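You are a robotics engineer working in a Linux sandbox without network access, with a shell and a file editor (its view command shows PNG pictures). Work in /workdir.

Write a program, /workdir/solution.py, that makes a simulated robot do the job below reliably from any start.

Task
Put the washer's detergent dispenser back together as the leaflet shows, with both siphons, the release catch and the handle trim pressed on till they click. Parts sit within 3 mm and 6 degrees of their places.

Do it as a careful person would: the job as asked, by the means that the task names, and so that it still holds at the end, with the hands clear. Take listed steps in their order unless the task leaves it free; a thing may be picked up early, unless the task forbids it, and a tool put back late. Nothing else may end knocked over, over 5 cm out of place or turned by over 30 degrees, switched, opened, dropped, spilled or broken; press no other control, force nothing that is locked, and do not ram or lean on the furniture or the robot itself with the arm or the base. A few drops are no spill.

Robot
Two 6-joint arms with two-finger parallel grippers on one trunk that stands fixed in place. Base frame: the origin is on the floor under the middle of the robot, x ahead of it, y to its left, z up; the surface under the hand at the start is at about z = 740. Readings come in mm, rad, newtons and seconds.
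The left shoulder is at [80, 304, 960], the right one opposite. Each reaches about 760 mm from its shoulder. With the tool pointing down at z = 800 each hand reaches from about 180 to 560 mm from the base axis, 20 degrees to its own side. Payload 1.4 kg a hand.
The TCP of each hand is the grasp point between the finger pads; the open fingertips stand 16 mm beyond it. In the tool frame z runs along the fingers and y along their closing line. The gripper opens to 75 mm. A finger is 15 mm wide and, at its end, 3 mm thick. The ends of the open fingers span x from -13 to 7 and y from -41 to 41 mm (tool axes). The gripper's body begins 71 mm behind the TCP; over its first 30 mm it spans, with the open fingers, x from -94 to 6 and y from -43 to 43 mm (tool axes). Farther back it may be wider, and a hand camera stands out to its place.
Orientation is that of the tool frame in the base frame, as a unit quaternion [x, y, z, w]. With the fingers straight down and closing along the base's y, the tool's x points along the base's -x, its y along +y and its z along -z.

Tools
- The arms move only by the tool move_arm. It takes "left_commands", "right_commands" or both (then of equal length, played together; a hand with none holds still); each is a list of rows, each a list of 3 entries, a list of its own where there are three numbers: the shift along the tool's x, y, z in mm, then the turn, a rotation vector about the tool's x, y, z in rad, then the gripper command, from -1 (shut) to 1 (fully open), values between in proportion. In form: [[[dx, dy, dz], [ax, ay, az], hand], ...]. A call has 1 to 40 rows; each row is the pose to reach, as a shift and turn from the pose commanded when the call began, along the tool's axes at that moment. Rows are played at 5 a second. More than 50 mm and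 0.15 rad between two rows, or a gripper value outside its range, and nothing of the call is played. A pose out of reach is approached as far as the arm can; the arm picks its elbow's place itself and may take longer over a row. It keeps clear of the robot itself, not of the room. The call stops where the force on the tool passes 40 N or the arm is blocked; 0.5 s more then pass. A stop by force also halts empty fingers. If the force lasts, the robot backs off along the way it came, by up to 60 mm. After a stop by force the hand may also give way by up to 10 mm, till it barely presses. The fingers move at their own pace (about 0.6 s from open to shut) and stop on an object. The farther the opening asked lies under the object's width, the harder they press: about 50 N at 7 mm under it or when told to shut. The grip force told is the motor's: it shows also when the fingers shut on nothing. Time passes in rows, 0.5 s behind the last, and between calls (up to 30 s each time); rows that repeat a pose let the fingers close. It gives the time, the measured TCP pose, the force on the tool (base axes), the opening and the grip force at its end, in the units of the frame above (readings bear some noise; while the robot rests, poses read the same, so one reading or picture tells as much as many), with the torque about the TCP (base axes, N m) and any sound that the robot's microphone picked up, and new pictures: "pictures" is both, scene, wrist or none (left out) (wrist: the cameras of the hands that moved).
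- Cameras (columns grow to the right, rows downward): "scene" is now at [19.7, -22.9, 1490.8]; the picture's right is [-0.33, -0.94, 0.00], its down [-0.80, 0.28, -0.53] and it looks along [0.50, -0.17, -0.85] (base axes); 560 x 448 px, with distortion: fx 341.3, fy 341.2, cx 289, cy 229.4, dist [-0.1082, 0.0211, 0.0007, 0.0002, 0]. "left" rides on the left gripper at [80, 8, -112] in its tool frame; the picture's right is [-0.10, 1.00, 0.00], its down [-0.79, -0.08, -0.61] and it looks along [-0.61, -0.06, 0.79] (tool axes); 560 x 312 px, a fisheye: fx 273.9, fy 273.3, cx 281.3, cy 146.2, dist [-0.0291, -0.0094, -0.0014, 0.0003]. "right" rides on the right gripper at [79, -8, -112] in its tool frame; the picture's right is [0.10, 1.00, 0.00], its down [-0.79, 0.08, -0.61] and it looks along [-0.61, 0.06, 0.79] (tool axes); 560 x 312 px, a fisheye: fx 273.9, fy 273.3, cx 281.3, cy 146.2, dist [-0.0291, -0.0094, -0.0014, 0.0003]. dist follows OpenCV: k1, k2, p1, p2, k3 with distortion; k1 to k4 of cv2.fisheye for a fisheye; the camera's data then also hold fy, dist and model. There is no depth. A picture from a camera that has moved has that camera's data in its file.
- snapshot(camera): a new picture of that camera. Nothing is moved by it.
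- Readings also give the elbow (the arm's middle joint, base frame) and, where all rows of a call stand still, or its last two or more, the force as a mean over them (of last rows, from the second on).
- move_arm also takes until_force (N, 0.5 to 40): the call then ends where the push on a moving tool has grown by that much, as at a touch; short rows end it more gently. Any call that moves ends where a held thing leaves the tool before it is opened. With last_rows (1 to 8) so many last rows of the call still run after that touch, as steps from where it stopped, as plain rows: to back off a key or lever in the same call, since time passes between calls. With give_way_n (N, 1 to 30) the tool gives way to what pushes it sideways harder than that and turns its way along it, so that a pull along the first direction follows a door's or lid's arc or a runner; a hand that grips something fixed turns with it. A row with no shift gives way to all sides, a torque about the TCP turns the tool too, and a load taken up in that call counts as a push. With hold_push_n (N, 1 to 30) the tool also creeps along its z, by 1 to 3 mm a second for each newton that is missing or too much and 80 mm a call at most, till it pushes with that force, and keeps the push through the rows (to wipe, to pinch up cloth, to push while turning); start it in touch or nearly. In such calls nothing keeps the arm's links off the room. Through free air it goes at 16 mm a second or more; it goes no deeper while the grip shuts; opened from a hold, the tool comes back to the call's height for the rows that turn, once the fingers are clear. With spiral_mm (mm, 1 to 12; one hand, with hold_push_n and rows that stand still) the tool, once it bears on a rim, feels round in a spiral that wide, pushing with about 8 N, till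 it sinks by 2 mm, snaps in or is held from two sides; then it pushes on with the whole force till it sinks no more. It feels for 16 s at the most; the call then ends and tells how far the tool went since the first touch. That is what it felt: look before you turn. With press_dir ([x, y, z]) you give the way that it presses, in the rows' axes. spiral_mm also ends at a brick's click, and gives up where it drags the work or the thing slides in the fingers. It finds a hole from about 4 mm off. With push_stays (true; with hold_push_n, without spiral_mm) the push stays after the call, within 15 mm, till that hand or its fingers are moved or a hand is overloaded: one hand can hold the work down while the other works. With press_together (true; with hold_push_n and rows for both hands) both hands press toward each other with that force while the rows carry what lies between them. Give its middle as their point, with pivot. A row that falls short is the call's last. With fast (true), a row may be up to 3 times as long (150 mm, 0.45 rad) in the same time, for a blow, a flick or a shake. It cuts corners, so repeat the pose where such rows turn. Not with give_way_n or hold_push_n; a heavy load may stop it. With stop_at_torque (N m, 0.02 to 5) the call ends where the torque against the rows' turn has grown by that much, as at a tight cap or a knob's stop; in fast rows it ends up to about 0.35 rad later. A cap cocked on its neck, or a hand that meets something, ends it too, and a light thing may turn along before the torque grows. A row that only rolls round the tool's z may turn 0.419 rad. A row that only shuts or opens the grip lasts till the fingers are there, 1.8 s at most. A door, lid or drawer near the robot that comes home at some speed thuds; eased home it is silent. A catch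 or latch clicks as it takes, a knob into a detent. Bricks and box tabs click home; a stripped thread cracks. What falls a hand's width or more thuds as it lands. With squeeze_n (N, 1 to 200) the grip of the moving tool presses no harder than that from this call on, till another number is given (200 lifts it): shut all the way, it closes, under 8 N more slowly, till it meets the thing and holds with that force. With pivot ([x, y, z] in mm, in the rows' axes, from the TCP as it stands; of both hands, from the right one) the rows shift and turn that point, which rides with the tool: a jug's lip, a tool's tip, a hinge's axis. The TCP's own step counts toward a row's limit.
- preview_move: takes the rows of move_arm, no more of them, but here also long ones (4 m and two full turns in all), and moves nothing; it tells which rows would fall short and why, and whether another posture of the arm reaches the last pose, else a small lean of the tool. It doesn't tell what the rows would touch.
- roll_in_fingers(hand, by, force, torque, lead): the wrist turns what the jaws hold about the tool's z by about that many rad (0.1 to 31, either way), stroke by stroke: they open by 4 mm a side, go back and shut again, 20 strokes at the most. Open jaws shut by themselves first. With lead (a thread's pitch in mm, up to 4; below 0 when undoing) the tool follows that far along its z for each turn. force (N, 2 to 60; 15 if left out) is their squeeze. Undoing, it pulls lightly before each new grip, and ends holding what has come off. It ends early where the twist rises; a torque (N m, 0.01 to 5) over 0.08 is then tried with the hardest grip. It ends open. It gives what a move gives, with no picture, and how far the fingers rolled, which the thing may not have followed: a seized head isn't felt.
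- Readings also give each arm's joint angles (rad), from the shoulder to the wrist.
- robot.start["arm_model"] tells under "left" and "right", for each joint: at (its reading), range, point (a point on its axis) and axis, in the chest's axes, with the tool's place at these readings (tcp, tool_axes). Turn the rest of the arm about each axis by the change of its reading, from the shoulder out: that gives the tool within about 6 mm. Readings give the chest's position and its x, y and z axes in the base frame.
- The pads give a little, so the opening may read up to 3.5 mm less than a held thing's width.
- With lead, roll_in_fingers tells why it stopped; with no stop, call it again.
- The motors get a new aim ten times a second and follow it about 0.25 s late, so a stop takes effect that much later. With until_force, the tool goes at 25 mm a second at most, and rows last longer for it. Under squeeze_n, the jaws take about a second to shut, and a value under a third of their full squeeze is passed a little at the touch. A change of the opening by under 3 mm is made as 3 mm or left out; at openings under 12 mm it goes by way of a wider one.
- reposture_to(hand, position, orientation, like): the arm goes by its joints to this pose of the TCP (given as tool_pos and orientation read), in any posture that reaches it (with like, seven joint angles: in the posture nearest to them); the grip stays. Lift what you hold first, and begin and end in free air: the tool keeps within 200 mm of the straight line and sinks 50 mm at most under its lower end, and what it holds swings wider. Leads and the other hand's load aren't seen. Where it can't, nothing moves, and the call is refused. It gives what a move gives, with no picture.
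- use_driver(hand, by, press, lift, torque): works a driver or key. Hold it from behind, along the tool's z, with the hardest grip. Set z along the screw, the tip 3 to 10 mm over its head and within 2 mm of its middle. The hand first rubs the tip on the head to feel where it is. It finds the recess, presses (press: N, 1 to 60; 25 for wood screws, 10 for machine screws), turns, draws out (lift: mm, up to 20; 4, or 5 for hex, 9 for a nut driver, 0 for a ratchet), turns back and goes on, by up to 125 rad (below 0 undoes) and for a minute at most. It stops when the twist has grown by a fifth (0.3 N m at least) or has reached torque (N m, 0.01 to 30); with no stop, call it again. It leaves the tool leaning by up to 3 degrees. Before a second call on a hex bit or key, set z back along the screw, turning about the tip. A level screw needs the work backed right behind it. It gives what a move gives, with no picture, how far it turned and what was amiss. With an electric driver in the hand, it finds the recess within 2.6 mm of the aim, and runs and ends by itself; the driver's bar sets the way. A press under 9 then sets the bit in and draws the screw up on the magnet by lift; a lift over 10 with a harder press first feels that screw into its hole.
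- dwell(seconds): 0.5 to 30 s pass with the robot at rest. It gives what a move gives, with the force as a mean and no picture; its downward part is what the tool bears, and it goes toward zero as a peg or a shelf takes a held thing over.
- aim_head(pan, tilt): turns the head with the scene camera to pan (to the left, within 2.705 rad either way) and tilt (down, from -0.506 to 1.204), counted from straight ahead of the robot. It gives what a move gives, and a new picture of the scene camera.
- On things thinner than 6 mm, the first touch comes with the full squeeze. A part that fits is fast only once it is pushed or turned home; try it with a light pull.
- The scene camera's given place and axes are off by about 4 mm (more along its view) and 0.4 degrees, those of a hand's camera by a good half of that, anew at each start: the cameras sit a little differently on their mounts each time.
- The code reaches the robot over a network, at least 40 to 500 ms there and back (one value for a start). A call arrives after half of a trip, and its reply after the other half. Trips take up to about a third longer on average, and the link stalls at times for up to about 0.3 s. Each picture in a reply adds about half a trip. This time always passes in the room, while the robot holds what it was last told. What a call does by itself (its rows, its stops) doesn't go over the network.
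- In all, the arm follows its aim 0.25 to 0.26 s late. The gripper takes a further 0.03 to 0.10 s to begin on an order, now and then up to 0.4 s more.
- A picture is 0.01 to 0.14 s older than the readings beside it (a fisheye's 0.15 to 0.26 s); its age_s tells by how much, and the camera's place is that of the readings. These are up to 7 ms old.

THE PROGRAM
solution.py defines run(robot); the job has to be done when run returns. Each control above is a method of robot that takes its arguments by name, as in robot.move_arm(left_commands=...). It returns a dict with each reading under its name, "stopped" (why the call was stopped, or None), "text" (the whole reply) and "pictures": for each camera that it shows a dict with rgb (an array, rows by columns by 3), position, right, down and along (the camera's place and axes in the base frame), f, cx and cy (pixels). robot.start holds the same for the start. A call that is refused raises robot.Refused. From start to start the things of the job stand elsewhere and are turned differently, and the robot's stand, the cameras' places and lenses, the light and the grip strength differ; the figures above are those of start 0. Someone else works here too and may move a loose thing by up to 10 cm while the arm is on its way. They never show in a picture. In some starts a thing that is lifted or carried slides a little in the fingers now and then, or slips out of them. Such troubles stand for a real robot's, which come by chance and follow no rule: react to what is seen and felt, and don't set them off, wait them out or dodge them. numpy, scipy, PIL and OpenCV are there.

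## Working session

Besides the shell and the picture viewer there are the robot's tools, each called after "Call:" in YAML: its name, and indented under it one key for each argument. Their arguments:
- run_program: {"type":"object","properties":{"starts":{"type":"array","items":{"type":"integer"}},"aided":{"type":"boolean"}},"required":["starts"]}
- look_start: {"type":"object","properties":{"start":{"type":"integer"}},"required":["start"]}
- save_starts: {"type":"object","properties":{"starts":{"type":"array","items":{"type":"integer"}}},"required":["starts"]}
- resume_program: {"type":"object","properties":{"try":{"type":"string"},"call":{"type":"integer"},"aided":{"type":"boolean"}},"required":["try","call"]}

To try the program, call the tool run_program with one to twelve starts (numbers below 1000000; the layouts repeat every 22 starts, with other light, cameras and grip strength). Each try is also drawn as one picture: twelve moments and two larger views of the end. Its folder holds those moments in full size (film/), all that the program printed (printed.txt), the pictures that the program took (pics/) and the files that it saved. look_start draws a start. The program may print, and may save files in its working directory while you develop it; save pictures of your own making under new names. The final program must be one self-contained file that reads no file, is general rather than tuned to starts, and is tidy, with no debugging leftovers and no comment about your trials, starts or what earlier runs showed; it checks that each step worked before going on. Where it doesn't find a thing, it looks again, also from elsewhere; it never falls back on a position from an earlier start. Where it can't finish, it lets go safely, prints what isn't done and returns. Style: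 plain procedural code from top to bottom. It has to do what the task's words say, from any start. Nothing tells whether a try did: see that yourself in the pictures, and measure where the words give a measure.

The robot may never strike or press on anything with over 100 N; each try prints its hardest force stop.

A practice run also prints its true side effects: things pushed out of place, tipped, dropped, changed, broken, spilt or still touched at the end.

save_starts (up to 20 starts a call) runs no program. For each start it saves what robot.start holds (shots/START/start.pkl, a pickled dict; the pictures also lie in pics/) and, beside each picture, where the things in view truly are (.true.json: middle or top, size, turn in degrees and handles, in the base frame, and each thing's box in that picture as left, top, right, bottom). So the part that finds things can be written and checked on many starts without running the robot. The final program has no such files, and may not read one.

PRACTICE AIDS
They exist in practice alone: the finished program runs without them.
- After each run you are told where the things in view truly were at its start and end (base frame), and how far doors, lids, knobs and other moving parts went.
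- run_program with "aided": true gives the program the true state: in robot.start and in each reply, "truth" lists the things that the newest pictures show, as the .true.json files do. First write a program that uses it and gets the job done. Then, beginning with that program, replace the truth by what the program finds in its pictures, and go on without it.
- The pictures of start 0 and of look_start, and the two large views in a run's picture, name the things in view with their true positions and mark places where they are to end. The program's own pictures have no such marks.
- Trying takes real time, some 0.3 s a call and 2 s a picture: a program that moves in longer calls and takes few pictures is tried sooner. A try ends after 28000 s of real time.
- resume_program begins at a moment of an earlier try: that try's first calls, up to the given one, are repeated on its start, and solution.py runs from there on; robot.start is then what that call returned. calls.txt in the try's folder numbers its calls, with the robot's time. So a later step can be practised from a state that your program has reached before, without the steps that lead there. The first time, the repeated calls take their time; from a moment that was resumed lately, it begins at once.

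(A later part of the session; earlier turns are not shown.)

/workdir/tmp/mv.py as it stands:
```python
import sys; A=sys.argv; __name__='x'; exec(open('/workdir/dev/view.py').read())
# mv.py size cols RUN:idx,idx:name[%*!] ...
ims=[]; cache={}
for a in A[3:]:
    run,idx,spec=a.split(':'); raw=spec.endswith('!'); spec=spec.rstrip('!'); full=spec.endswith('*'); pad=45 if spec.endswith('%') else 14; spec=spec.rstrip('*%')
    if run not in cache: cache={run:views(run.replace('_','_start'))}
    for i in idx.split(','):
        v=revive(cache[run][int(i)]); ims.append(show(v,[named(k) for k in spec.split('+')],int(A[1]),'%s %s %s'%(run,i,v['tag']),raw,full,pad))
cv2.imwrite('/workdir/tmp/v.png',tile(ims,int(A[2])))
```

Call:
run_program:
  starts: [265,266,268,269,270,272,277,278,279,281,282,284]
  aided: true

```text
start 265: the program ran to its end; ended at 1255 s after 383 calls; force stops 0; side effects: none; picture: runs/032_start265/film.png
truly, at the start (base frame, mm): detergent dispenser middle [655.0, 49.0, 768.0], turned -85.0 degrees; gel flap middle [526.0, 383.0, 779.0], turned -81.0 degrees; bleach baffle middle [541.0, 284.0, 779.0], turned -81.0 degrees; softener cover middle [610.0, -133.0, 753.0], turned 107.0 degrees; front panel middle [671.0, 364.0, 781.0], turned -161.0 degrees; blue siphon middle [459.0, 174.0, 749.0], turned 150.0 degrees; green siphon middle [499.0, -248.0, 749.0], turned -127.0 degrees; release catch middle [484.0, 32.0, 751.0], turned 166.0 degrees; handle trim middle [382.0, 71.0, 747.0], turned 121.0 degrees; slotted rest middle [573.0, 340.0, 750.0], turned -81.0 degrees
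truly, at the end (base frame, mm): detergent dispenser middle [402.0, 159.0, 765.0], turned 179.0 degrees; gel flap middle [446.0, 113.0, 776.0], turned 179.0 degrees; bleach baffle middle [347.0, 147.0, 776.0], turned -1.0 degrees; softener cover middle [390.0, 111.0, 797.0], turned 179.0 degrees; front panel middle [405.0, 256.0, 778.0], turned 179.0 degrees; green siphon middle [346.0, 104.0, 765.0], turned 22.0 degrees; release catch middle [445.0, 77.0, 791.0], turned 177.0 degrees; handle trim middle [405.0, 264.0, 815.0], turned -1.0 degrees
....................................................................................................................................................................................................................................................................................................................................................................................................................................................................................................................................................................................................................................................................................................................................................................................................................................................................................................................................................................................................................................................................................................................................................................................................................................................................................................................................................................................................................................................................................................................................................................................................................................................................................................................................................................................................................................................................................................................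...............................................................................................................................................................................................................................................................................................................................................................................................................................................................................................................................................................................................................................................................................

start 266: the program ran to its end; ended at 971 s after 322 calls; force stops 0; side effects: none; picture: runs/032_start266/film.png
truly, at the start (base frame, mm): detergent dispenser middle [430.0, -264.0, 767.0], turned -92.0 degrees; gel flap middle [455.0, 29.0, 779.0], turned -84.0 degrees; bleach baffle middle [466.0, -71.0, 779.0], turned -84.0 degrees; softener cover middle [380.0, -391.0, 753.0], turned 95.0 degrees; front panel middle [656.0, 53.0, 776.0], turned -70.0 degrees; blue siphon middle [375.0, -112.0, 749.0], turned 23.0 degrees; green siphon middle [610.0, -553.0, 749.0], turned -177.0 degrees; release catch middle [429.0, -456.0, 751.0], turned -166.0 degrees; handle trim middle [381.0, -530.0, 747.0], turned 93.0 degrees
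truly, at the end (base frame, mm): detergent dispenser middle [428.0, -264.0, 767.0], turned -93.0 degrees; gel flap middle [475.0, -222.0, 780.0], turned -93.0 degrees; bleach baffle middle [437.0, -320.0, 779.0], turned -93.0 degrees; softener cover middle [475.0, -278.0, 800.0], turned 87.0 degrees; front panel middle [330.0, -259.0, 778.0], turned -93.0 degrees; green siphon middle [481.0, -322.0, 768.0], turned 179.0 degrees; release catch middle [510.0, -224.0, 795.0], turned -94.0 degrees; handle trim middle [322.0, -259.0, 814.0], turned 87.0 degrees
..........................................................................................................................................................................................................................................................................................................................................................................................................................................................................................................................................................................................................................................................................................................................................................................................................................................................................................................................................................................................................................................................................................................................................................................................................................................................................................................................................................................................................................................................................................................................................................................................................................................................................................................................................................................................................................................................................................................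.........................................................................................................................................................................................................................................................................................................................................................................................................................................................................................................................................................................................................................................................................................

start 268: the program ran to its end; ended at 973 s after 338 calls; force stops 0; side effects: none; picture: runs/032_start268/film.png
truly, at the start (base frame, mm): detergent dispenser middle [582.0, -5.0, 768.0], turned -84.0 degrees; gel flap middle [433.0, 278.0, 779.0], turned -82.0 degrees; bleach baffle middle [447.0, 178.0, 779.0], turned -82.0 degrees; softener cover middle [639.0, -288.0, 753.0], turned 117.0 degrees; front panel middle [597.0, 282.0, 780.0], turned 24.0 degrees; blue siphon middle [436.0, -276.0, 749.0], turned -160.0 degrees; green siphon middle [511.0, -207.0, 749.0], turned 104.0 degrees; release catch middle [402.0, 85.0, 751.0], turned 24.0 degrees; handle trim middle [407.0, -167.0, 747.0], turned -101.0 degrees; slotted rest middle [480.0, 233.0, 750.0], turned -82.0 degrees
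truly, at the end (base frame, mm): detergent dispenser middle [373.0, -77.0, 767.0], turned -21.0 degrees; gel flap middle [348.0, -20.0, 778.0], turned -21.0 degrees; bleach baffle middle [429.0, -86.0, 779.0], turned -21.0 degrees; softener cover middle [400.0, -35.0, 799.0], turned 158.0 degrees; front panel middle [337.0, -168.0, 779.0], turned -21.0 degrees; green siphon middle [444.0, -45.0, 767.0], turned -24.0 degrees; release catch middle [360.0, 14.0, 793.0], turned -23.0 degrees; handle trim middle [334.0, -175.0, 815.0], turned 159.0 degrees; slotted rest middle [479.0, 233.0, 750.0], turned -82.0 degrees
..............................................................................................................................................................................................................................................................................................................................................................................................................................................................................................................................................................................................................................................................................................................................................................................................................................................................................................................................................................................................................................................................................................................................................................................................................................................................................................................................................................................................................................................................................................................................................................................................................................................................................................................................................................................................................................................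.....................................................................................................................................................................................................................................................................................................................................................................................................................................................................................................................................................................................................................................................................................................................................................

start 269: the program ran to its end; ended at 896 s after 307 calls; force stops 0; side effects: none; picture: runs/032_start269/film.png
truly, at the start (base frame, mm): detergent dispenser middle [564.0, 111.0, 768.0], turned -89.0 degrees; gel flap middle [420.0, 458.0, 779.0], turned -101.0 degrees; bleach baffle middle [401.0, 360.0, 779.0], turned -101.0 degrees; softener cover middle [461.0, -171.0, 753.0], turned -9.0 degrees; front panel middle [555.0, 360.0, 781.0], turned -176.0 degrees; blue siphon middle [571.0, -73.0, 749.0], turned -57.0 degrees; green siphon middle [410.0, 42.0, 749.0], turned 95.0 degrees; release catch middle [493.0, -45.0, 751.0], turned 32.0 degrees; handle trim middle [665.0, -159.0, 747.0], turned 30.0 degrees; slotted rest middle [450.0, 401.0, 750.0], turned -101.0 degrees; drying mat middle [554.0, 111.0, 741.0], turned -89.0 degrees
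truly, at the end (base frame, mm): detergent dispenser middle [369.0, 80.0, 767.0], turned -160.0 degrees; gel flap middle [425.0, 53.0, 779.0], turned -160.0 degrees; bleach baffle middle [321.0, 50.0, 777.0], turned -160.0 degrees; softener cover middle [375.0, 31.0, 799.0], turned 20.0 degrees; front panel middle [335.0, 171.0, 779.0], turned -160.0 degrees; green siphon middle [336.0, 8.0, 766.0], turned -157.0 degrees; release catch middle [438.0, 19.0, 794.0], turned 20.0 degrees; handle trim middle [331.0, 178.0, 816.0], turned 19.0 degrees; slotted rest middle [452.0, 401.0, 750.0], turned -101.0 degrees
...................................................................................................................................................................................................................................................................................................................................................................................................................................................................................................................................................................................................................................................................................................................................................................................................................................................................................................................................................................................................................................................................................................................................................................................................................................................................................................................................................................................................................................................................................................................................................................................................................................................................................................................................................................................................................................................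................................................................................................................................................................................................................................................................................................................................................................................................................................................................................................................................................................................................................................................................................................................................................

start 270: the program ran to its end; ended at 1174 s after 358 calls; force stops 0; side effects: none; picture: runs/032_start270/film.png
truly, at the start (base frame, mm): detergent dispenser middle [353.0, -256.0, 767.0], turned -178.0 degrees; gel flap middle [483.0, 100.0, 779.0], turned -95.0 degrees; bleach baffle middle [475.0, 0.0, 779.0], turned -95.0 degrees; softener cover middle [619.0, -668.0, 753.0], turned -111.0 degrees; front panel middle [621.0, 105.0, 776.0], turned 125.0 degrees; blue siphon middle [538.0, -403.0, 749.0], turned -151.0 degrees; green siphon middle [465.0, -426.0, 749.0], turned 145.0 degrees; release catch middle [421.0, -555.0, 751.0], turned 116.0 degrees; handle trim middle [631.0, -319.0, 750.0], turned -90.0 degrees; slotted rest middle [519.0, 47.0, 750.0], turned -95.0 degrees; drying mat middle [519.0, -233.0, 741.0], turned -90.0 degrees
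truly, at the end (base frame, mm): detergent dispenser middle [368.0, -117.0, 767.0], turned -40.0 degrees; gel flap middle [364.0, -55.0, 779.0], turned -41.0 degrees; bleach baffle middle [418.0, -144.0, 780.0], turned 140.0 degrees; softener cover middle [407.0, -87.0, 800.0], turned -41.0 degrees; front panel middle [304.0, -191.0, 779.0], turned -40.0 degrees; green siphon middle [447.0, -110.0, 768.0], turned 58.0 degrees; release catch middle [387.0, -27.0, 794.0], turned 140.0 degrees; handle trim middle [299.0, -197.0, 816.0], turned 140.0 degrees
............................................................................................................................................................................................................................................................................................................................................................................................................................................................................................................................................................................................................................................................................................................................................................................................................................................................................................................................................................................................................................................................................................................................................................................................................................................................................................................................................................................................................................................................................................................................................................................................................................................................................................................................................................................................................................................................................................................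.......................................................................................................................................................................................................................................................................................................................................................................................................................................................................................................................................................................................................................................................................................

start 272: the program ran to its end; ended at 1057 s after 331 calls; force stops 0; side effects: none; picture: runs/032_start272/film.png
truly, at the start (base frame, mm): detergent dispenser middle [567.0, 33.0, 768.0], turned -97.0 degrees; gel flap middle [427.0, 368.0, 779.0], turned -119.0 degrees; bleach baffle middle [378.0, 281.0, 779.0], turned -119.0 degrees; softener cover middle [320.0, -190.0, 753.0], turned -114.0 degrees; front panel middle [490.0, 378.0, 782.0], turned -109.0 degrees; blue siphon middle [560.0, -231.0, 749.0], turned 8.0 degrees; green siphon middle [488.0, -316.0, 749.0], turned 115.0 degrees; release catch middle [397.0, 50.0, 751.0], turned -164.0 degrees; handle trim middle [538.0, -137.0, 747.0], turned 167.0 degrees; slotted rest middle [438.0, 305.0, 750.0], turned -119.0 degrees; drying mat middle [557.0, 34.0, 741.0], turned -97.0 degrees
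truly, at the end (base frame, mm): detergent dispenser middle [371.0, 1.0, 767.0], turned -161.0 degrees; gel flap middle [428.0, -27.0, 779.0], turned -161.0 degrees; bleach baffle middle [323.0, -30.0, 778.0], turned -161.0 degrees; softener cover middle [377.0, -48.0, 799.0], turned 19.0 degrees; front panel middle [338.0, 92.0, 779.0], turned -161.0 degrees; green siphon middle [338.0, -71.0, 766.0], turned 145.0 degrees; release catch middle [440.0, -61.0, 794.0], turned 16.0 degrees; handle trim middle [335.0, 99.0, 816.0], turned -160.0 degrees; slotted rest middle [437.0, 305.0, 750.0], turned -119.0 degrees
...............................................................................................................................................................................................................................................................................................................................................................................................................................................................................................................................................................................................................................................................................................................................................................................................................................................................................................................................................................................................................................................................................................................................................................................................................................................................................................................................................................................................................................................................................................................................................................................................................................................................................................................................................................................................................................................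....................................................................................................................................................................................................................................................................................................................................................................................................................................................................................................................................................................................................................................................................................................................................................

start 277: the program ran to its end; ended at 1164 s after 357 calls; force stops 0; side effects: none; picture: runs/032_start277/film.png
truly, at the start (base frame, mm): detergent dispenser middle [596.0, -6.0, 768.0], turned -94.0 degrees; gel flap middle [527.0, 332.0, 779.0], turned -106.0 degrees; bleach baffle middle [499.0, 236.0, 779.0], turned -106.0 degrees; softener cover middle [631.0, -357.0, 753.0], turned -173.0 degrees; front panel middle [394.0, 241.0, 779.0], turned 20.0 degrees; blue siphon middle [382.0, -48.0, 749.0], turned -155.0 degrees; green siphon middle [448.0, -259.0, 749.0], turned 47.0 degrees; release catch middle [694.0, -168.0, 751.0], turned -152.0 degrees; handle trim middle [342.0, -97.0, 747.0], turned -11.0 degrees; slotted rest middle [551.0, 272.0, 750.0], turned -106.0 degrees; drying mat middle [586.0, -6.0, 741.0], turned -94.0 degrees
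truly, at the end (base frame, mm): detergent dispenser middle [397.0, 41.0, 767.0], turned 180.0 degrees; gel flap middle [441.0, -5.0, 779.0], turned 179.0 degrees; bleach baffle middle [341.0, 29.0, 777.0], turned 0.0 degrees; softener cover middle [385.0, -8.0, 798.0], turned 180.0 degrees; front panel middle [397.0, 138.0, 780.0], turned 180.0 degrees; green siphon middle [342.0, -15.0, 765.0], turned 38.0 degrees; release catch middle [440.0, -41.0, 794.0], turned 179.0 degrees; handle trim middle [396.0, 145.0, 816.0], turned 0.0 degrees
.........................................................................................................................................................................................................................................................................................................................................................................................................................................................................................................................................................................................................................................................................................................................................................................................................................................................................................................................................................................................................................................................................................................................................................................................................................................................................................................................................................................................................................................................................................................................................................................................................................................................................................................................................................................................................................................................................................................................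..........................................................................................................................................................................................................................................................................................................................................................................................................................................................................................................................................................................................................................................................................

start 278: the program ran to its end; ended at 1345 s after 471 calls; force stops 0; side effects: none; picture: runs/032_start278/film.png
truly, at the start (base frame, mm): detergent dispenser middle [542.0, 242.0, 768.0], turned -88.0 degrees; gel flap middle [528.0, 570.0, 779.0], turned -124.0 degrees; bleach baffle middle [472.0, 487.0, 779.0], turned -124.0 degrees; softener cover middle [654.0, 10.0, 753.0], turned 53.0 degrees; front panel middle [307.0, 285.0, 776.0], turned -81.0 degrees; blue siphon middle [549.0, -13.0, 749.0], turned -159.0 degrees; green siphon middle [337.0, -99.0, 749.0], turned 13.0 degrees; release catch middle [711.0, -89.0, 751.0], turned 67.0 degrees; handle trim middle [477.0, 64.0, 747.0], turned 134.0 degrees; drying mat middle [532.0, 242.0, 741.0], turned -88.0 degrees; slotted rest middle [533.0, 506.0, 750.0], turned -124.0 degrees
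truly, at the end (base frame, mm): detergent dispenser middle [462.0, 241.0, 768.0], turned 180.0 degrees; gel flap middle [506.0, 195.0, 779.0], turned 179.0 degrees; bleach baffle middle [408.0, 229.0, 779.0], turned 179.0 degrees; softener cover middle [451.0, 192.0, 800.0], turned 0.0 degrees; front panel middle [462.0, 338.0, 781.0], turned 180.0 degrees; green siphon middle [407.0, 185.0, 768.0], turned 104.0 degrees; release catch middle [506.0, 160.0, 794.0], turned -177.0 degrees; handle trim middle [462.0, 345.0, 818.0], turned 179.0 degrees; slotted rest middle [533.0, 506.0, 750.0], turned -124.0 degrees
...............................................................................................................................................................................................................................................................................................................................................................................................................................................................................................................................................................................................................................................................................................................................................................................................................................................................................................................................................................................................................................................................................................................................................................................................................................................................................................................................................................................................................................................................................................................................................................................................................................................................................................................................................................................................................................................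....................................................................................................................................................................................................................................................................................................................................................................................................................................................................................................................................................................................................................................................................................................................................................

start 279: the program ran to its end; ended at 925 s after 320 calls; force stops 0; side effects: none; picture: runs/032_start279/film.png
truly, at the start (base frame, mm): detergent dispenser middle [557.0, -8.0, 768.0], turned -94.0 degrees; gel flap middle [480.0, 361.0, 779.0], turned -112.0 degrees; bleach baffle middle [442.0, 268.0, 779.0], turned -112.0 degrees; softener cover middle [566.0, -413.0, 753.0], turned -58.0 degrees; front panel middle [566.0, 216.0, 781.0], turned 162.0 degrees; blue siphon middle [373.0, -158.0, 749.0], turned 33.0 degrees; green siphon middle [462.0, -312.0, 749.0], turned -51.0 degrees; release catch middle [712.0, -226.0, 751.0], turned -63.0 degrees; handle trim middle [504.0, -228.0, 747.0], turned -22.0 degrees; slotted rest middle [498.0, 299.0, 750.0], turned -112.0 degrees; drying mat middle [547.0, -8.0, 741.0], turned -94.0 degrees
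truly, at the end (base frame, mm): detergent dispenser middle [373.0, 2.0, 767.0], turned -159.0 degrees; gel flap middle [431.0, -25.0, 779.0], turned -159.0 degrees; bleach baffle middle [325.0, -30.0, 778.0], turned -159.0 degrees; softener cover middle [380.0, -47.0, 799.0], turned 21.0 degrees; front panel middle [338.0, 93.0, 779.0], turned -159.0 degrees; green siphon middle [341.0, -70.0, 766.0], turned -84.0 degrees; release catch middle [443.0, -58.0, 794.0], turned 22.0 degrees; handle trim middle [335.0, 100.0, 816.0], turned 21.0 degrees; slotted rest middle [498.0, 299.0, 750.0], turned -112.0 degrees
................................................................................................................................................................................................................................................................................................................................................................................................................................................................................................................................................................................................................................................................................................................................................................................................................................................................................................................................................................................................................................................................................................................................................................................................................................................................................................................................................................................................................................................................................................................................................................................................................................................................................................................................................................................................................................................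...................................................................................................................................................................................................................................................................................................................................................................................................................................................................................................................................................................................................................................................................................................................................................

start 281: the program ran to its end; ended at 1084 s after 373 calls; force stops 0; side effects: none; picture: runs/032_start281/film.png
truly, at the start (base frame, mm): detergent dispenser middle [622.0, -127.0, 768.0], turned -135.0 degrees; gel flap middle [763.0, 135.0, 779.0], turned -133.0 degrees; bleach baffle middle [695.0, 61.0, 779.0], turned -133.0 degrees; softener cover middle [279.0, -374.0, 753.0], turned -45.0 degrees; front panel middle [552.0, 166.0, 776.0], turned 8.0 degrees; blue siphon middle [519.0, -378.0, 749.0], turned 135.0 degrees; green siphon middle [494.0, -279.0, 749.0], turned 87.0 degrees; release catch middle [283.0, -290.0, 751.0], turned -31.0 degrees; handle trim middle [424.0, 6.0, 747.0], turned 13.0 degrees; drying mat middle [615.0, -120.0, 741.0], turned -135.0 degrees
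truly, at the end (base frame, mm): detergent dispenser middle [394.0, -161.0, 766.0], turned -160.0 degrees; gel flap middle [450.0, -188.0, 779.0], turned -160.0 degrees; bleach baffle middle [346.0, -191.0, 777.0], turned -160.0 degrees; softener cover middle [399.0, -210.0, 798.0], turned -161.0 degrees; front panel middle [361.0, -69.0, 780.0], turned -160.0 degrees; green siphon middle [361.0, -232.0, 765.0], turned 169.0 degrees; release catch middle [462.0, -222.0, 793.0], turned 24.0 degrees; handle trim middle [358.0, -62.0, 816.0], turned 20.0 degrees
.......................................................................................................................................................................................................................................................................................................................................................................................................................................................................................................................................................................................................................................................................................................................................................................................................................................................................................................................................................................................................................................................................................................................................................................................................................................................................................................................................................................................................................................................................................................................................................................................................................................................................................................................................................................................................................................................................................................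............................................................................................................................................................................................................................................................................................................................................................................................................................................................................................................................................................................................................................................................................................

start 282: the program ran to its end; ended at 1929 s after 761 calls; force stops 0; side effects: none; picture: runs/032_start282/film.png
truly, at the start (base frame, mm): detergent dispenser middle [450.0, 8.0, 767.0], turned -131.0 degrees; gel flap middle [732.0, 12.0, 779.0], turned -132.0 degrees; bleach baffle middle [666.0, -63.0, 779.0], turned -132.0 degrees; softener cover middle [203.0, -208.0, 753.0], turned -50.0 degrees; front panel middle [623.0, 118.0, 776.0], turned -79.0 degrees; blue siphon middle [317.0, -96.0, 749.0], turned -171.0 degrees; green siphon middle [390.0, -332.0, 749.0], turned 99.0 degrees; release catch middle [350.0, -420.0, 751.0], turned 41.0 degrees; handle trim middle [308.0, -234.0, 747.0], turned -128.0 degrees; drying mat middle [544.0, -191.0, 741.0], turned -135.0 degrees; leaflet middle [704.0, -413.0, 873.0], turned -147.0 degrees
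truly, at the end (base frame, mm): detergent dispenser middle [435.0, -76.0, 767.0], turned -138.0 degrees; gel flap middle [498.0, -80.0, 780.0], turned -138.0 degrees; bleach baffle middle [402.0, -122.0, 779.0], turned -138.0 degrees; softener cover middle [459.0, -119.0, 800.0], turned -139.0 degrees; front panel middle [370.0, -2.0, 778.0], turned -138.0 degrees; green siphon middle [431.0, -154.0, 768.0], turned 26.0 degrees; release catch middle [521.0, -106.0, 795.0], turned -140.0 degrees; handle trim middle [365.0, 4.0, 814.0], turned -138.0 degrees
.........................................................................................................................................................................................................................................................................................................................................................................................................................................................................................................................................................................................................................................................................................................................................................................................................................................................................................................................................................................................................................................................................................................................................................................................................................................................................................................................................................................................................................................................................................................................................................................................................................................................................................................................................................................................................................................................................................................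..........................................................................................................................................................................................................................................................................................................................................................................................................................................................................................................................................................................................................................................................................................

start 284: the program ran to its end; ended at 1048 s after 373 calls; force stops 0; side effects: none; picture: runs/032_start284/film.png
truly, at the start (base frame, mm): detergent dispenser middle [583.0, -83.0, 768.0], turned -92.0 degrees; gel flap middle [349.0, 283.0, 779.0], turned -124.0 degrees; bleach baffle middle [293.0, 200.0, 779.0], turned -124.0 degrees; softener cover middle [544.0, -487.0, 753.0], turned 74.0 degrees; front panel middle [456.0, 195.0, 781.0], turned 142.0 degrees; blue siphon middle [412.0, -377.0, 749.0], turned 130.0 degrees; green siphon middle [549.0, -273.0, 749.0], turned -107.0 degrees; release catch middle [490.0, -258.0, 751.0], turned -123.0 degrees; handle trim middle [318.0, -135.0, 747.0], turned 27.0 degrees; slotted rest middle [354.0, 220.0, 750.0], turned -124.0 degrees; drying mat middle [573.0, -82.0, 741.0], turned -92.0 degrees
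truly, at the end (base frame, mm): detergent dispenser middle [372.0, -45.0, 767.0], turned -160.0 degrees; gel flap middle [428.0, -72.0, 779.0], turned 20.0 degrees; bleach baffle middle [324.0, -75.0, 777.0], turned 20.0 degrees; softener cover middle [378.0, -94.0, 799.0], turned -160.0 degrees; front panel middle [337.0, 47.0, 779.0], turned -160.0 degrees; green siphon middle [339.0, -116.0, 766.0], turned -176.0 degrees; release catch middle [441.0, -105.0, 794.0], turned 20.0 degrees; handle trim middle [334.0, 54.0, 816.0], turned 20.0 degrees; slotted rest middle [350.0, 223.0, 750.0], turned -126.0 degrees
..............................................................................................................................................................................................................................................................................................................................................................................................................................................................................................................................................................................................................................................................................................................................................................................................................................................................................................................................................................................................................................................................................................................................................................................................................................................................................................................................................................................................................................................................................................................................................................................................................................................................................................................................................................................................................................................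.....................................................................................................................................................................................................................................................................................................................................................................................................................................................................................................................................................................................................................................................................................................................................................
```

```bash
cd /workdir && python dev/sum.py 032 && python dev/endpose.py 032
```

```text
265 L1 bls:1@12 slid grs:1@9 slid soc:1 rec:12@18 gef:1 blb:1 slid frp:1 hat:2@18 All parts are fitted. t=1253
266 L2 bls:1@15 grs:1@12 soc:1 rec:6@18 gef:1 blb:1 frp:1 hat:1@16 All parts are fitted. t=969
268 L4 bls:1@16 grs:1@18 soc:4 rec:1@18 gef:1 blb:1 frp:1 hat:3@18 All parts are fitted. t=972
269 L5 slid bls:1@12 grs:1@16 soc:2 rec:1@18 gef:1 blb:1 frp:1 slid hat:1@16 All parts are fitted. t=895
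270 L6 bls:1@20 grs:1@12 soc:1 rec:1@14 gef:1 blb:1 frp:1 hat:1@11 All parts are fitted. t=1172
272 L8 bls:1@14 grs:1@16 soc:1 rec:1@17 gef:1 blb:1 frp:1 hat:3@19 All parts are fitted. t=1055
277 L13 slid bls:1@13 grs:1@14 soc:3 rec:1@18 gef:1 blb:1 frp:1 slid hat:4@16 All parts are fitted. t=1162
278 L14 tight bls:1@19 slid grs:1@18 soc:9 DRAG rch DRAG tight slid rec:7@16 gef:1 blb:1 frp:1 hat:4@13 All parts are fitted. t=1344
279 L15 bls:1@16 grs:1@10 slid soc:6 rec:1@14 gef:1 blb:1 frp:1 hat:2@16 All parts are fitted. t=924
281 L17 bls:1@16 grs:1@8 soc:2 rec:2@16 gef:1 NOMOVE blb:2 frp:1 slid hat:1@14 All parts are fitted. t=1083
282 L18 bls:1@16 tight grs:1@17 soc:5 BACK(2) BACK(3) BACK(2) BACK(2) BACK(4) BACK(4) BACK(9) BACK(2) BACK(2) BACK(5) BACK(4) rec:3@12 NOMOVE gef:1 tight blb:1 frp:1 hat:2@16 All parts are fitted. t=1928
284 L20 slid bls:1@16 slid grs:1@15 soc:2 rec:7@16 gef:1 blb:7 frp:1 hat:1@15 All parts are fitted. t=1047
265 D z765 t0 | si +0+0+0 | si -0-0+0 | co +0-1+0 y+0 | ca -0-0+0 y-2 | fl -1+0+0 y+0 | ba -0+1+0 y+0 | pa -1-0+0 y+0 | tr -1-1+0 y+0 |
266 D z767 t1 | si +0-0+1 | si -0-0+1 | co +1-1+1 y+0 | ca +0-2+2 y-1 | fl -0-0+2 y+0 | ba +0-0+2 y+0 | pa +0-1-2 y+0 t3 | tr +1-2-2 y+0 t3 |
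268 D z767 t1 | si +0-1+0 | si -0-1+0 | co -1-0+0 y-1 | ca -0-1+0 y-2 | fl +0-1+0 y+0 | ba +0-0+2 y+0 | pa -1-1-1 y+0 | tr -1-2-2 y+0 |
269 D z767 t1 | si +1+0+0 | si +0+0-1 | co +0-1+0 y+0 | ca +0-0+1 y+0 | fl +1-0+2 y+0 | ba +0-0-0 y+0 | pa +1-0-1 y+0 | tr +2-1-0 y-1 |
270 D z767 t1 | bl ? si +1+0+1 | co -0-1+1 y-1 | ca +1-0+1 y+0 | fl +1-0+2 y-1 | ba +0-1+2 y+0 | pa -1-1-1 y+0 | tr -1-2-0 y+0 |
272 D z767 t1 | si -0+0+0 | si -1+1-1 | co -1-1+0 y+0 | ca -1-0+1 y-3 | fl -1+0+2 y+0 | ba +0+2+0 y+0 | pa +2+0-1 y+0 | tr +2-1-0 y+1 |
277 D z767 t1 | si -0+0-1 | si -0+0-2 | co +1+0-1 y+0 | ca +1+1+1 y-1 | fl +0+1+2 y-1 | ba +1+0-0 y+0 | pa +0+0+0 y+0 | tr +1-0-0 y+0 |
278 D z768 t0 | si -0+0+0 | si -0+0+0 | co -0+0+0 y+0 | ca +0-0+0 y+3 | fl +0+1+0 y-1 | ba -1+0+0 y-1 | pa +0+0+0 y+0 | tr +0-0+0 y-1 |
279 D z767 t1 | si +1+0+0 | si +0-0-1 | co +0-1+0 y+0 | ca +0-0+1 y+1 | fl -0+1+2 y+0 | ba +1+1+0 y+0 | pa +0-0-1 y+0 | tr +0-1-0 y+0 |
281 D z766 t1 | si +0-1+0 | si +0-1-1 | co +1-1+0 y-1 | ca +1-1+1 y+4 | fl +1-0+2 y+0 | ba +0-0+0 y+0 | pa -0-1+1 y+0 | tr -0-2+0 y+0 |
282 D z767 t1 | si +0-0+1 | si -0-1+1 | co -0-1+1 y-1 | ca +0-1+2 y-2 | fl +0+0+2 y+0 | ba +0+0+2 y+0 | pa -1-1-2 y+0 t3 | tr -2-2-2 y+0 t3 |
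284 D z767 t1 | si +0-1-1 | si +0-1-1 | co +0-1+0 y+0 | ca -0-1+1 y+0 | fl +1-0+2 y+0 | ba +0-0-0 y+0 | pa +1-1-1 y+0 | tr +2-2-0 y+0 |
```

```bash
cd /workdir && awk '/SEATED softener/{f=1} f{print} /PUT BACK/{n++; if(n==2) exit}' runs/032_start282/printed.txt | cut -c1-190 | head -90
```

```text
#83 SEATED softener cover clicked False t=523
inspect release catch right 0.97 [ 347.6 -420.5  750.7] [-0.  0.  1.]
#84 mouth release catch 22.0 0.06
plan release catch 1.5 right w30+24 lean 0->0 skew 0 roll 23->-102 m 0.97 0.28 to SEAT up [-0. -0.  1.] yaw 129 gap 9
  pick 1.00 [-5.1  0.4 47.6][-0.1 -0.9  0.6] anchor [ 1.7 -1.4  0.2]
#85   pick 0.97 [ 5.1 -0.4 22.7][ 0.3  0.8 -0.6] anchor [ 1.4 -0.9 -0. ]
#86   pick 0.96 [ 3.4  0.6 -1.5][-0.1 -0.2 -0.3] anchor [ 1.1 -0.2 -0.3]
#87   pick 0.91 [-0.1 -1.3  0.5][0.2 0.2 0.4] anchor [ 1.1 -0.6 -0.3]
#88   shut 29.2 [-0.6 -0.  -0.2][-0.   0.2 -0. ]
  lifted 0.98 29.2 [-0.7 -0.   0. ][-0.   0.1 -0. ]
#89   ins 0.84 0.89 [ 1.2  1.2 43.4] [ 0.7  0.  -0.6] hand 29.2 [-0.1 -0.   0.3][ 0.  -0.2 -0. ]
#90   ins 0.76 0.93 [-1.   1.3 14.6] [ 0.1 -0.2 -0.2] hand 29.2 [-0.  -0.1  0.4][ 0.  -0.1 -0. ]
#91   ins 0.82 0.94 [-1.6 -3.  13.6] [ 0.2 -0.3  0.2] hand 29.2 [-0.1 -0.1  0.4][ 0.  -0.1 -0. ]
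#92   ins 0.79 0.85 [ 0.8 -2.3 14.3] [0.2 0.2 0.3] hand 29.2 [-0.  -0.1  0.4][ 0.  -0.1  0. ]
#93   ins 0.76 0.96 [-1.2  0.  15.9] [-0.1 -0.5  0.1] hand 29.2 [-0.  -0.1  0.4][ 0.  -0.1 -0. ]
#94   tap [0. 0.] [-2.1  0.7 11.9] level 7.0
  ins 0.78 0.87 [ 1.1  2.3 16.3] [-0.2 -0.2 -0.4] hand 29.2 [-0.  -0.1  0.4][ 0.  -0.1  0. ]
#95   ins 0.73 0.96 [-0.2  2.5 18.5] [-0.  -0.1 -0.1] hand 29.2 [-0.1 -0.1  0.4][-0.  -0.1 -0. ]
#96   tap [0.  1.5] [-0.4  2.4  5.4] level 11.9
  ins 0.72 0.76 [0.1 2.7 6. ] [-1.1 -0.6 -0.6] hand 29.2 [ 0.1 -0.1  0.7][ 0.  0. -0.]
#97 PUT BACK release catch
  over spot 0.96 29.2 [-0.1  0.   0.2][ 0.  -0.2 -0. ]
#98   down [1.4 2.4 0.3][ 0.   0.1 -0.2]
#99 inspect release catch right 0.98 [ 252.  -450.7  750.7] [0. 0. 1.]
#100 mouth release catch 22.0 0.07
plan release catch 1.5 right w30+24 lean 0->-1 skew 0 roll -32->-103 m 0.74 0.26 to SEAT up [0. 0. 1.] yaw -49 gap 9
  pick 1.00 [-3.1 -0.7 49. ][ 0.2 -0.6 -0.7] anchor [ 2.1 -0.6  0.2]
#101   pick 0.98 [ 3.1  3.  20.1][-0.4  0.3  0.2] anchor [ 1.5 -0.6 -0.1]
#102   pick 0.95 [ 1.7  1.3 -0.2][-0.2  0.3 -0. ] anchor [ 0.6 -0.3 -0.3]
#103   pick 0.98 [ 1.4 -0.7 -0.5][ 0.2 -0.2  0.4] anchor [ 0.5 -1.1 -0.3]
#104   shut 29.2 [ 1.3 -0.  -0.7][-0.  -0.1 -0. ]
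  lifted 0.97 29.2 [ 1.2 -0.  -0.5][-0.  -0.3 -0. ]
#105   ins 0.87 0.96 [ 0.7  3.6 37.2] [-1.3  0.2 -0.5] hand 29.2 [-0.   0.1  0.1][ 0.  -0.3 -0. ]
#106   ins 0.65 0.93 [-0.3  0.9 17.6] [0.9 0.5 0.9] hand 29.2 [-0.   0.   0.3][-0.  -0.2 -0. ]
#107   ins 0.79 0.92 [-2.1  0.3 14.1] [-0.3 -0.7 -0.4] hand 29.2 [0.  0.  0.3][-0.  -0.1 -0. ]
#108   ins 0.79 0.82 [ 2.2 -0.8 14.3] [ 0.8 -0.  -0.4] hand 29.2 [0.1 0.  0.4][-0.1 -0.1  0. ]
#109   ins 0.87 0.96 [-2.9 -1.5 13.7] [-0.6  0.1  0.4] hand 29.2 [ 0.  -0.   0.3][-0.  -0.1  0. ]
#110   tap [0. 0.] [-3.5 -0.9 12. ] level 7.0
  ins 0.81 0.87 [ 2.2 -0.3 14.1] [ 0.6 -0.4  0.1] hand 29.2 [ 0.1 -0.   0.4][-0.1 -0.1  0. ]
#111   ins 0.79 0.96 [-1.9  1.4 18.1] [-0.9  0.1  0.1] hand 29.2 [-0.   0.   0.3][ 0.  -0.2 -0. ]
#112   tap [-0.2  1.2] [-2.4  2.6 12.1] level 12.0
  ins 0.72 0.77 [ 1.2  2.6 13.2] [-0.4 -0.3 -0.3] hand 29.2 [0.1 0.  0.6][-0.1  0.1  0. ]
#113   ins 0.78 0.99 [ 0.3  0.7 17.8] [-0.3  0.2  0. ] hand 29.2 [-0.   0.   0.3][-0.  -0.2  0. ]
#114   tap [0. 1.] [-0.3  1.5  4.9] level 12.0
  ins 0.78 0.96 [0.4 2.2 5.5] [ 1.3  0.8 -0.6] hand 29.2 [ 0.1 -0.1  0.5][-0.1 -0.   0. ]
#115 PUT BACK release catch
```

```bash
cd /workdir && awk '/SEATED softener/{f=1} f{print} /SEATED release/{exit}' runs/032_start282/printed.txt | grep -B3 "PUT BACK\|press 5" | cut -c1-120 | grep -v "^--"; cat tmp/q3.py | head -20
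```

```text
#95   ins 0.73 0.96 [-0.2  2.5 18.5] [-0.  -0.1 -0.1] hand 29.2 [-0.1 -0.1  0.4][-0.  -0.1 -0. ]
#96   tap [0.  1.5] [-0.4  2.4  5.4] level 11.9
  ins 0.72 0.76 [0.1 2.7 6. ] [-1.1 -0.6 -0.6] hand 29.2 [ 0.1 -0.1  0.7][ 0.  0. -0.]
#97 PUT BACK release catch
#113   ins 0.78 0.99 [ 0.3  0.7 17.8] [-0.3  0.2  0. ] hand 29.2 [-0.   0.   0.3][-0.  -0.2  0. ]
#114   tap [0. 1.] [-0.3  1.5  4.9] level 12.0
  ins 0.78 0.96 [0.4 2.2 5.5] [ 1.3  0.8 -0.6] hand 29.2 [ 0.1 -0.1  0.5][-0.1 -0.   0. ]
#115 PUT BACK release catch
  ins 0.74 0.87 [-0.5  2.6 17. ] [-0.4 -0.3  0.4] hand 29.2 [-0.   0.1  0.2][-0.  -0.1 -0. ]
#128   tap [-0.2  2. ] [-0.3  1.8  6. ] level 14.0
  ins 0.79 0.95 [0.3 2.5 5.9] [ 0.7  0.1 -0.3] hand 29.2 [ 0.1 -0.1  0.4][-0.1 -0.  -0. ]
#129 PUT BACK release catch
#143   ins 0.78 0.82 [ 0.6  1.1 17.5] [ 0.2  0.1 -0. ] hand 29.2 [0.1 0.  0.6][-0.  -0.1 -0. ]
#144   tap [0.  1.5] [0.6 1.  5.4] level 12.3
  ins 0.77 0.99 [0.6 2.3 5.8] [-1.1 -0.4 -0.6] hand 29.2 [0.2 0.  0.8][-0.1  0.  -0. ]
#145 PUT BACK release catch
#161   ins 0.76 0.88 [ 0.6  1.  13.4] [0.4 0.  0.1] hand 29.2 [-0.   0.   0.1][-0.1 -0.1  0. ]
#162   tap [-0.2  1.8] [0.7 0.9 6.1] level 11.7
  ins 0.76 0.94 [0.2 2.1 5.3] [-1.  -0.3 -0.2] hand 29.2 [0.  0.  0.2][-0.1 -0.   0. ]
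#163 PUT BACK release catch
#184   ins 0.75 0.96 [-0.9  2.6 17.4] [-0.1  0.  -0.2] hand 29.2 [ 0.  -0.   0.4][ 0.  -0.2 -0.1]
#185   tap [-0.5  1.8] [0.1 2.  7. ] level 12.8
  ins 0.74 0.97 [0.4 2.5 6. ] [-1.5 -0.2 -0.7] hand 29.2 [ 0.1 -0.1  0.6][-0.  0. -0.]
#186 PUT BACK release catch
  ins 0.74 0.91 [ 1.8  1.3 17.8] [ 0.3 -0.4  0.2] hand 29.2 [-0.   0.   0.2][-0.  -0.1  0. ]
#212   tap [1.2 2.2] [0.1 1.9 6.8] level 13.0
  ins 0.77 0.70 [0.5 2.4 5.7] [ 1.7  0.4 -0.3] hand 29.2 [0.1 0.  0.5][-0.  0.  0.]
#213 PUT BACK release catch
  ins 0.73 0.92 [-0.8  2.1 17.8] [-0.7  0.   0.4] hand 29.2 [-0.   0.   0.1][-0.  -0.2  0. ]
#227   tap [0.  1.5] [0.2 1.6 5.5] level 13.5
  ins 0.74 0.94 [0.5 2.4 5.9] [ 0.5  0.3 -0.3] hand 29.2 [ 0.  -0.   0.3][-0.1 -0.   0. ]
#228 PUT BACK release catch
  ins 0.77 0.88 [-0.5  0.9 18.1] [-0.1  0.1  0. ] hand 29.2 [-0.   0.1  0.2][-0.1 -0.1  0. ]
#240   tap [0.  1.5] [-0.1  1.5  5.4] level 12.2
  ins 0.79 0.93 [0.2 2.2 5.4] [ 1.2  0.6 -0.5] hand 29.2 [ 0.  -0.1  0.4][-0.1 -0.  -0. ]
#241 PUT BACK release catch
#262   ins 0.76 0.89 [ 0.5  2.5 17.1] [ 0.   0.1 -0.1] hand 29.2 [-0.1  0.1 -0.2][-0.1 -0.2  0. ]
#263   tap [-0.2  3. ] [1.1 2.4 6.5] level 13.5
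  ins 0.74 0.91 [0.3 2.6 6.2] [-1.6 -0.5 -0.4] hand 29.2 [-0.1 -0.   0. ][-0. -0.  0.]
#264 PUT BACK release catch
#284   tap [-0.8  1.8] [0.5 2.2 4.1] level 11.3
    slid? 0.64 0.65 [np.int64(22), np.int64(21)] [0.1 0.  0.5][ 0.  0. -0.]
  ins 0.65 0.64 [0.3 0.1 5.7] [1.1 0.8 1. ] hand 29.2 [0.1 0.  0.4][ 0.  0. -0.]
#285 PUT BACK release catch
#300   ins 0.74 0.87 [ 1.6  0.6 13.8] [ 0.1  0.2 -0.3] hand 29.2 [0.1 0.1 0.7][-0.1 -0.1 -0. ]
#301   tap [0.2 1.2] [-0.4  0.9  6.8] level 11.9
  ins 0.78 0.98 [0.4 2.  4.9] [-1.1 -0.9 -1. ] hand 29.2 [0.2 0.  0.8][-0.  0.  0.]
#302 #303   press 5 [-1.5 -0.9  3.5] [ 0.3  0.  -2. ] False
import sys; A=sys.argv; __name__='x'; exec(open('/workdir/dev/view.py').read())
V=views(A[1]); last=None
for i,d in enumerate(V):
    for t in d['truth']:
        if A[2] in t['name']:
            c=tuple(t['centre'])+(t.get('yaw'),)
            if c!=last: print(i,d['tag'],'%.0f'%d['time'],c,t.get('size'),t.get('tilt'),'tcp',d['hands']['right']['read'][:3,3].round(),d['hands']['left']['read'][:3,3].round()); last=c
```

```bash
cd /workdir && python tmp/mv.py 560 3 032_282:93,96,97:disp+catch* 032_282:93,96,97:catch%
```

```text
(no output)
```

View /workdir/tmp/v.png

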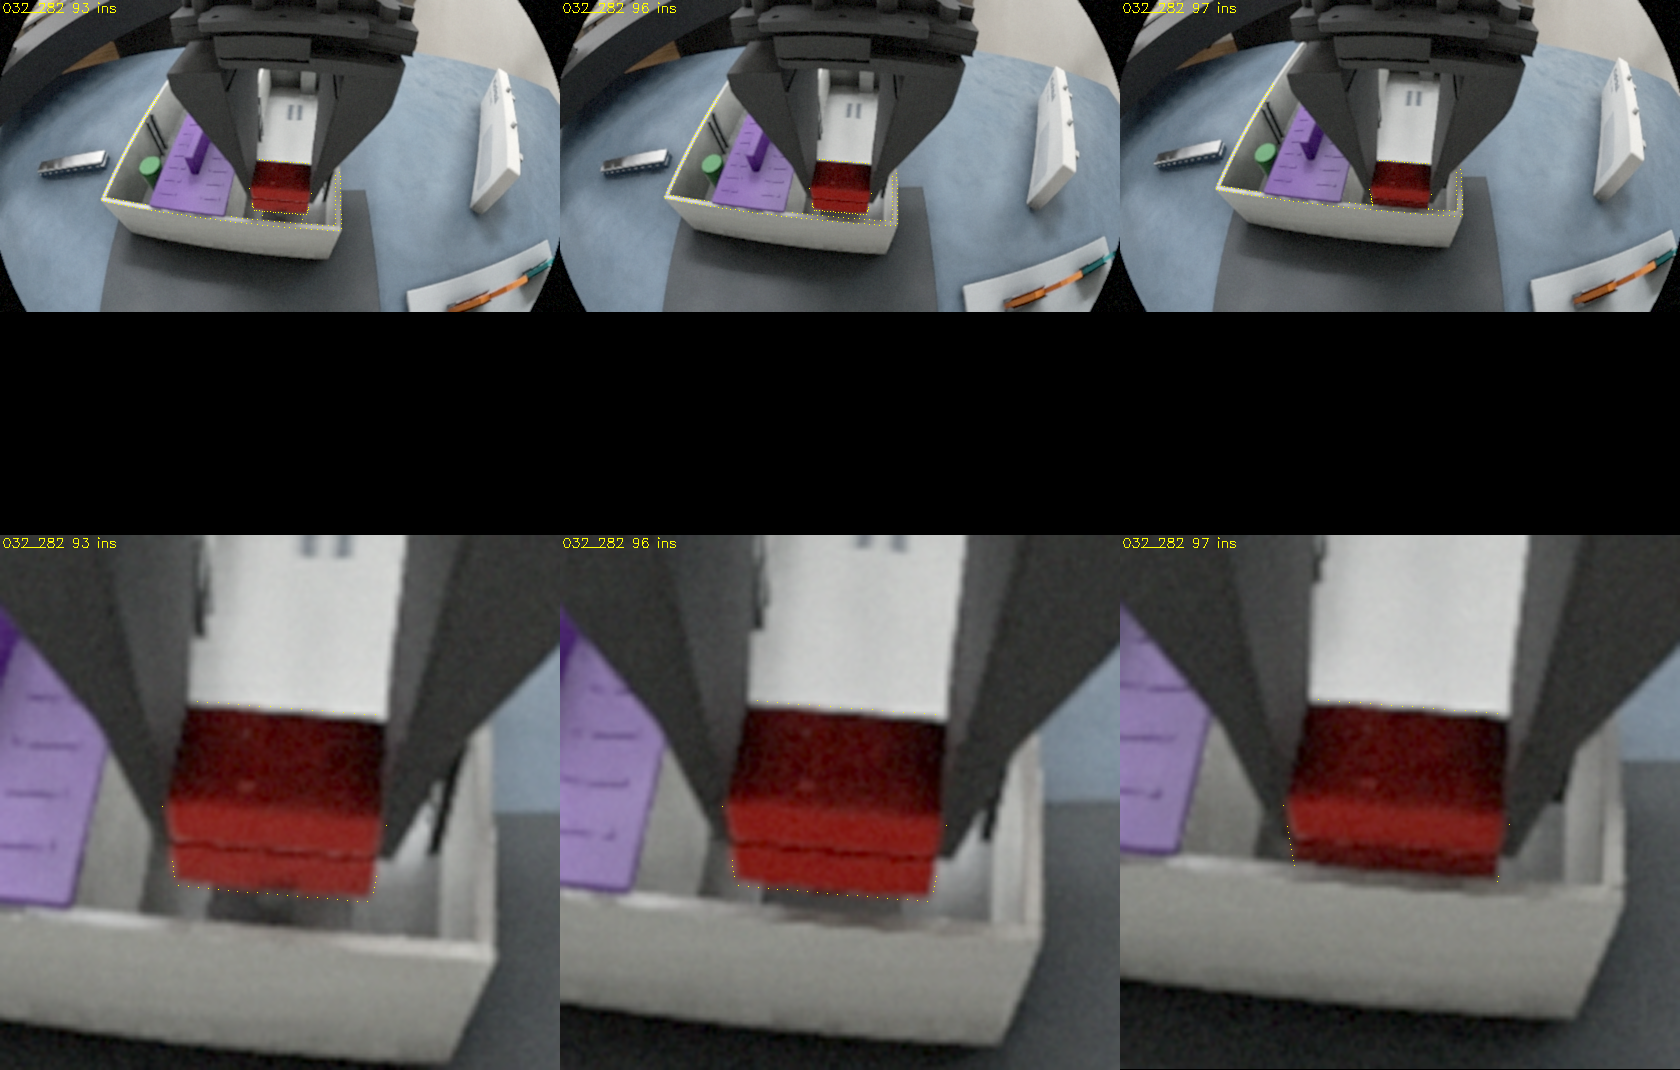

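```bash
cd /workdir && for d in runs/032_start*; do echo -n "${d: -3} "; awk '/SEATED softener/{f=1} f&&/ ins /{l=$0} f&&/untwist/{u=$0} f&&/home\? release/{h=$0} /SEATED release/{print l, "|", u, "|", h; exit}' $d/printed.txt | sed 's/#[0-9]* //g; s/hand .*\]\[.*\] |/|/; s/  */ /g' | cut -c1-170; done; python dev/endpose.py 032 | awk -F'|' '{print substr($1,1,3), $5}' | tr '\n' ';'
```

```text
265  ins 0.94 0.74 [-0.9 1.2 1.2] [0.2 0.2 0.2] | | home? release catch 0.86 [-0.4 -0.1 -0. ][-0. -0. -1.3]
266  ins 1.00 0.81 [-0. 0.5 1.4] [ 1.8 -0.1 0.1] | | home? release catch 0.96 [0.2 0. 0. ][ 0. -0.1 -1.2]
268  ins 0.83 0.66 [ 0.4 -1.4 -0.2] [-0.3 -0.3 -0.3] | | home? release catch 0.93 [-0. 0.4 0. ][ 0. -0. -1.4]
269  ins 0.84 0.84 [-0.7 0.9 2.3] [-0.4 -0.3 -0.2] | | home? release catch 0.90 [0. 0.4 0. ][-0. -0. -0.7]
270  ins 1.00 0.91 [-0.2 1.1 -0.1] [-0.2 -0.2 -0.1] | | home? release catch 0.96 [-0.2 0.1 -0. ][-0.1 0. 0.8]
272  ins 0.84 0.95 [-0.3 0. 0.8] [ 0.2 -0. 0.2] | | home? release catch 0.89 [ 0.2 0. -0. ][ 0. -0. -3.6]
277  ins 0.86 0.93 [-0.3 -1. 0.5] [ 0.2 -0.3 0.1] | | home? release catch 0.94 [ 0.1 -0.2 0. ][ 0. 0. -1.3]
278  ins 0.93 0.89 [-0.1 -0.3 0.1] [-0.1 -0.1 0.1] | | home? release catch 0.95 [-0.2 0.2 0. ][ 0. -0. 1.4]
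279  ins 0.84 0.95 [-0.2 -0.1 2. ] [-0.3 0.2 -0.2] | | home? release catch 0.91 [ 0.1 0.2 -0. ][0. 0. 0.7]
281  ins 0.78 0.96 [-0.1 -0.5 0. ] [-2. -1.1 0.1] | | home? release catch 0.92 [-0.1 0.3 -0. ][0. 0. 4.7]
282  ins 0.78 0.98 [0.4 2. 4.9] [-1.1 -0.9 -1. ] | | home? release catch 0.98 [-0.1 0.1 -0.1][-0. -0. -0.6]
284  ins 0.81 0.69 [-0.5 1.2 2.7] [ 0.2 -0.3 0. ] | | home? release catch 0.95 [ 0.3 -0.1 -0. ][ 0. 0. -0.7]
265  ca -0-0+0 y-2 ;266  ca +0-2+2 y-1 ;268  ca -0-1+0 y-2 ;269  ca +0-0+1 y+0 ;270  fl +1-0+2 y-1 ;272  ca -1-0+1 y-3 ;277  ca +1+1+1 y-1 ;278  ca +0-0+0 y+3 ;279  ca +0-0+1 y+1 ;281  ca +1-1+1 y+4 ;282  ca +0-1+2 y-2 ;284  ca -0-1+1 y+0 ;
```

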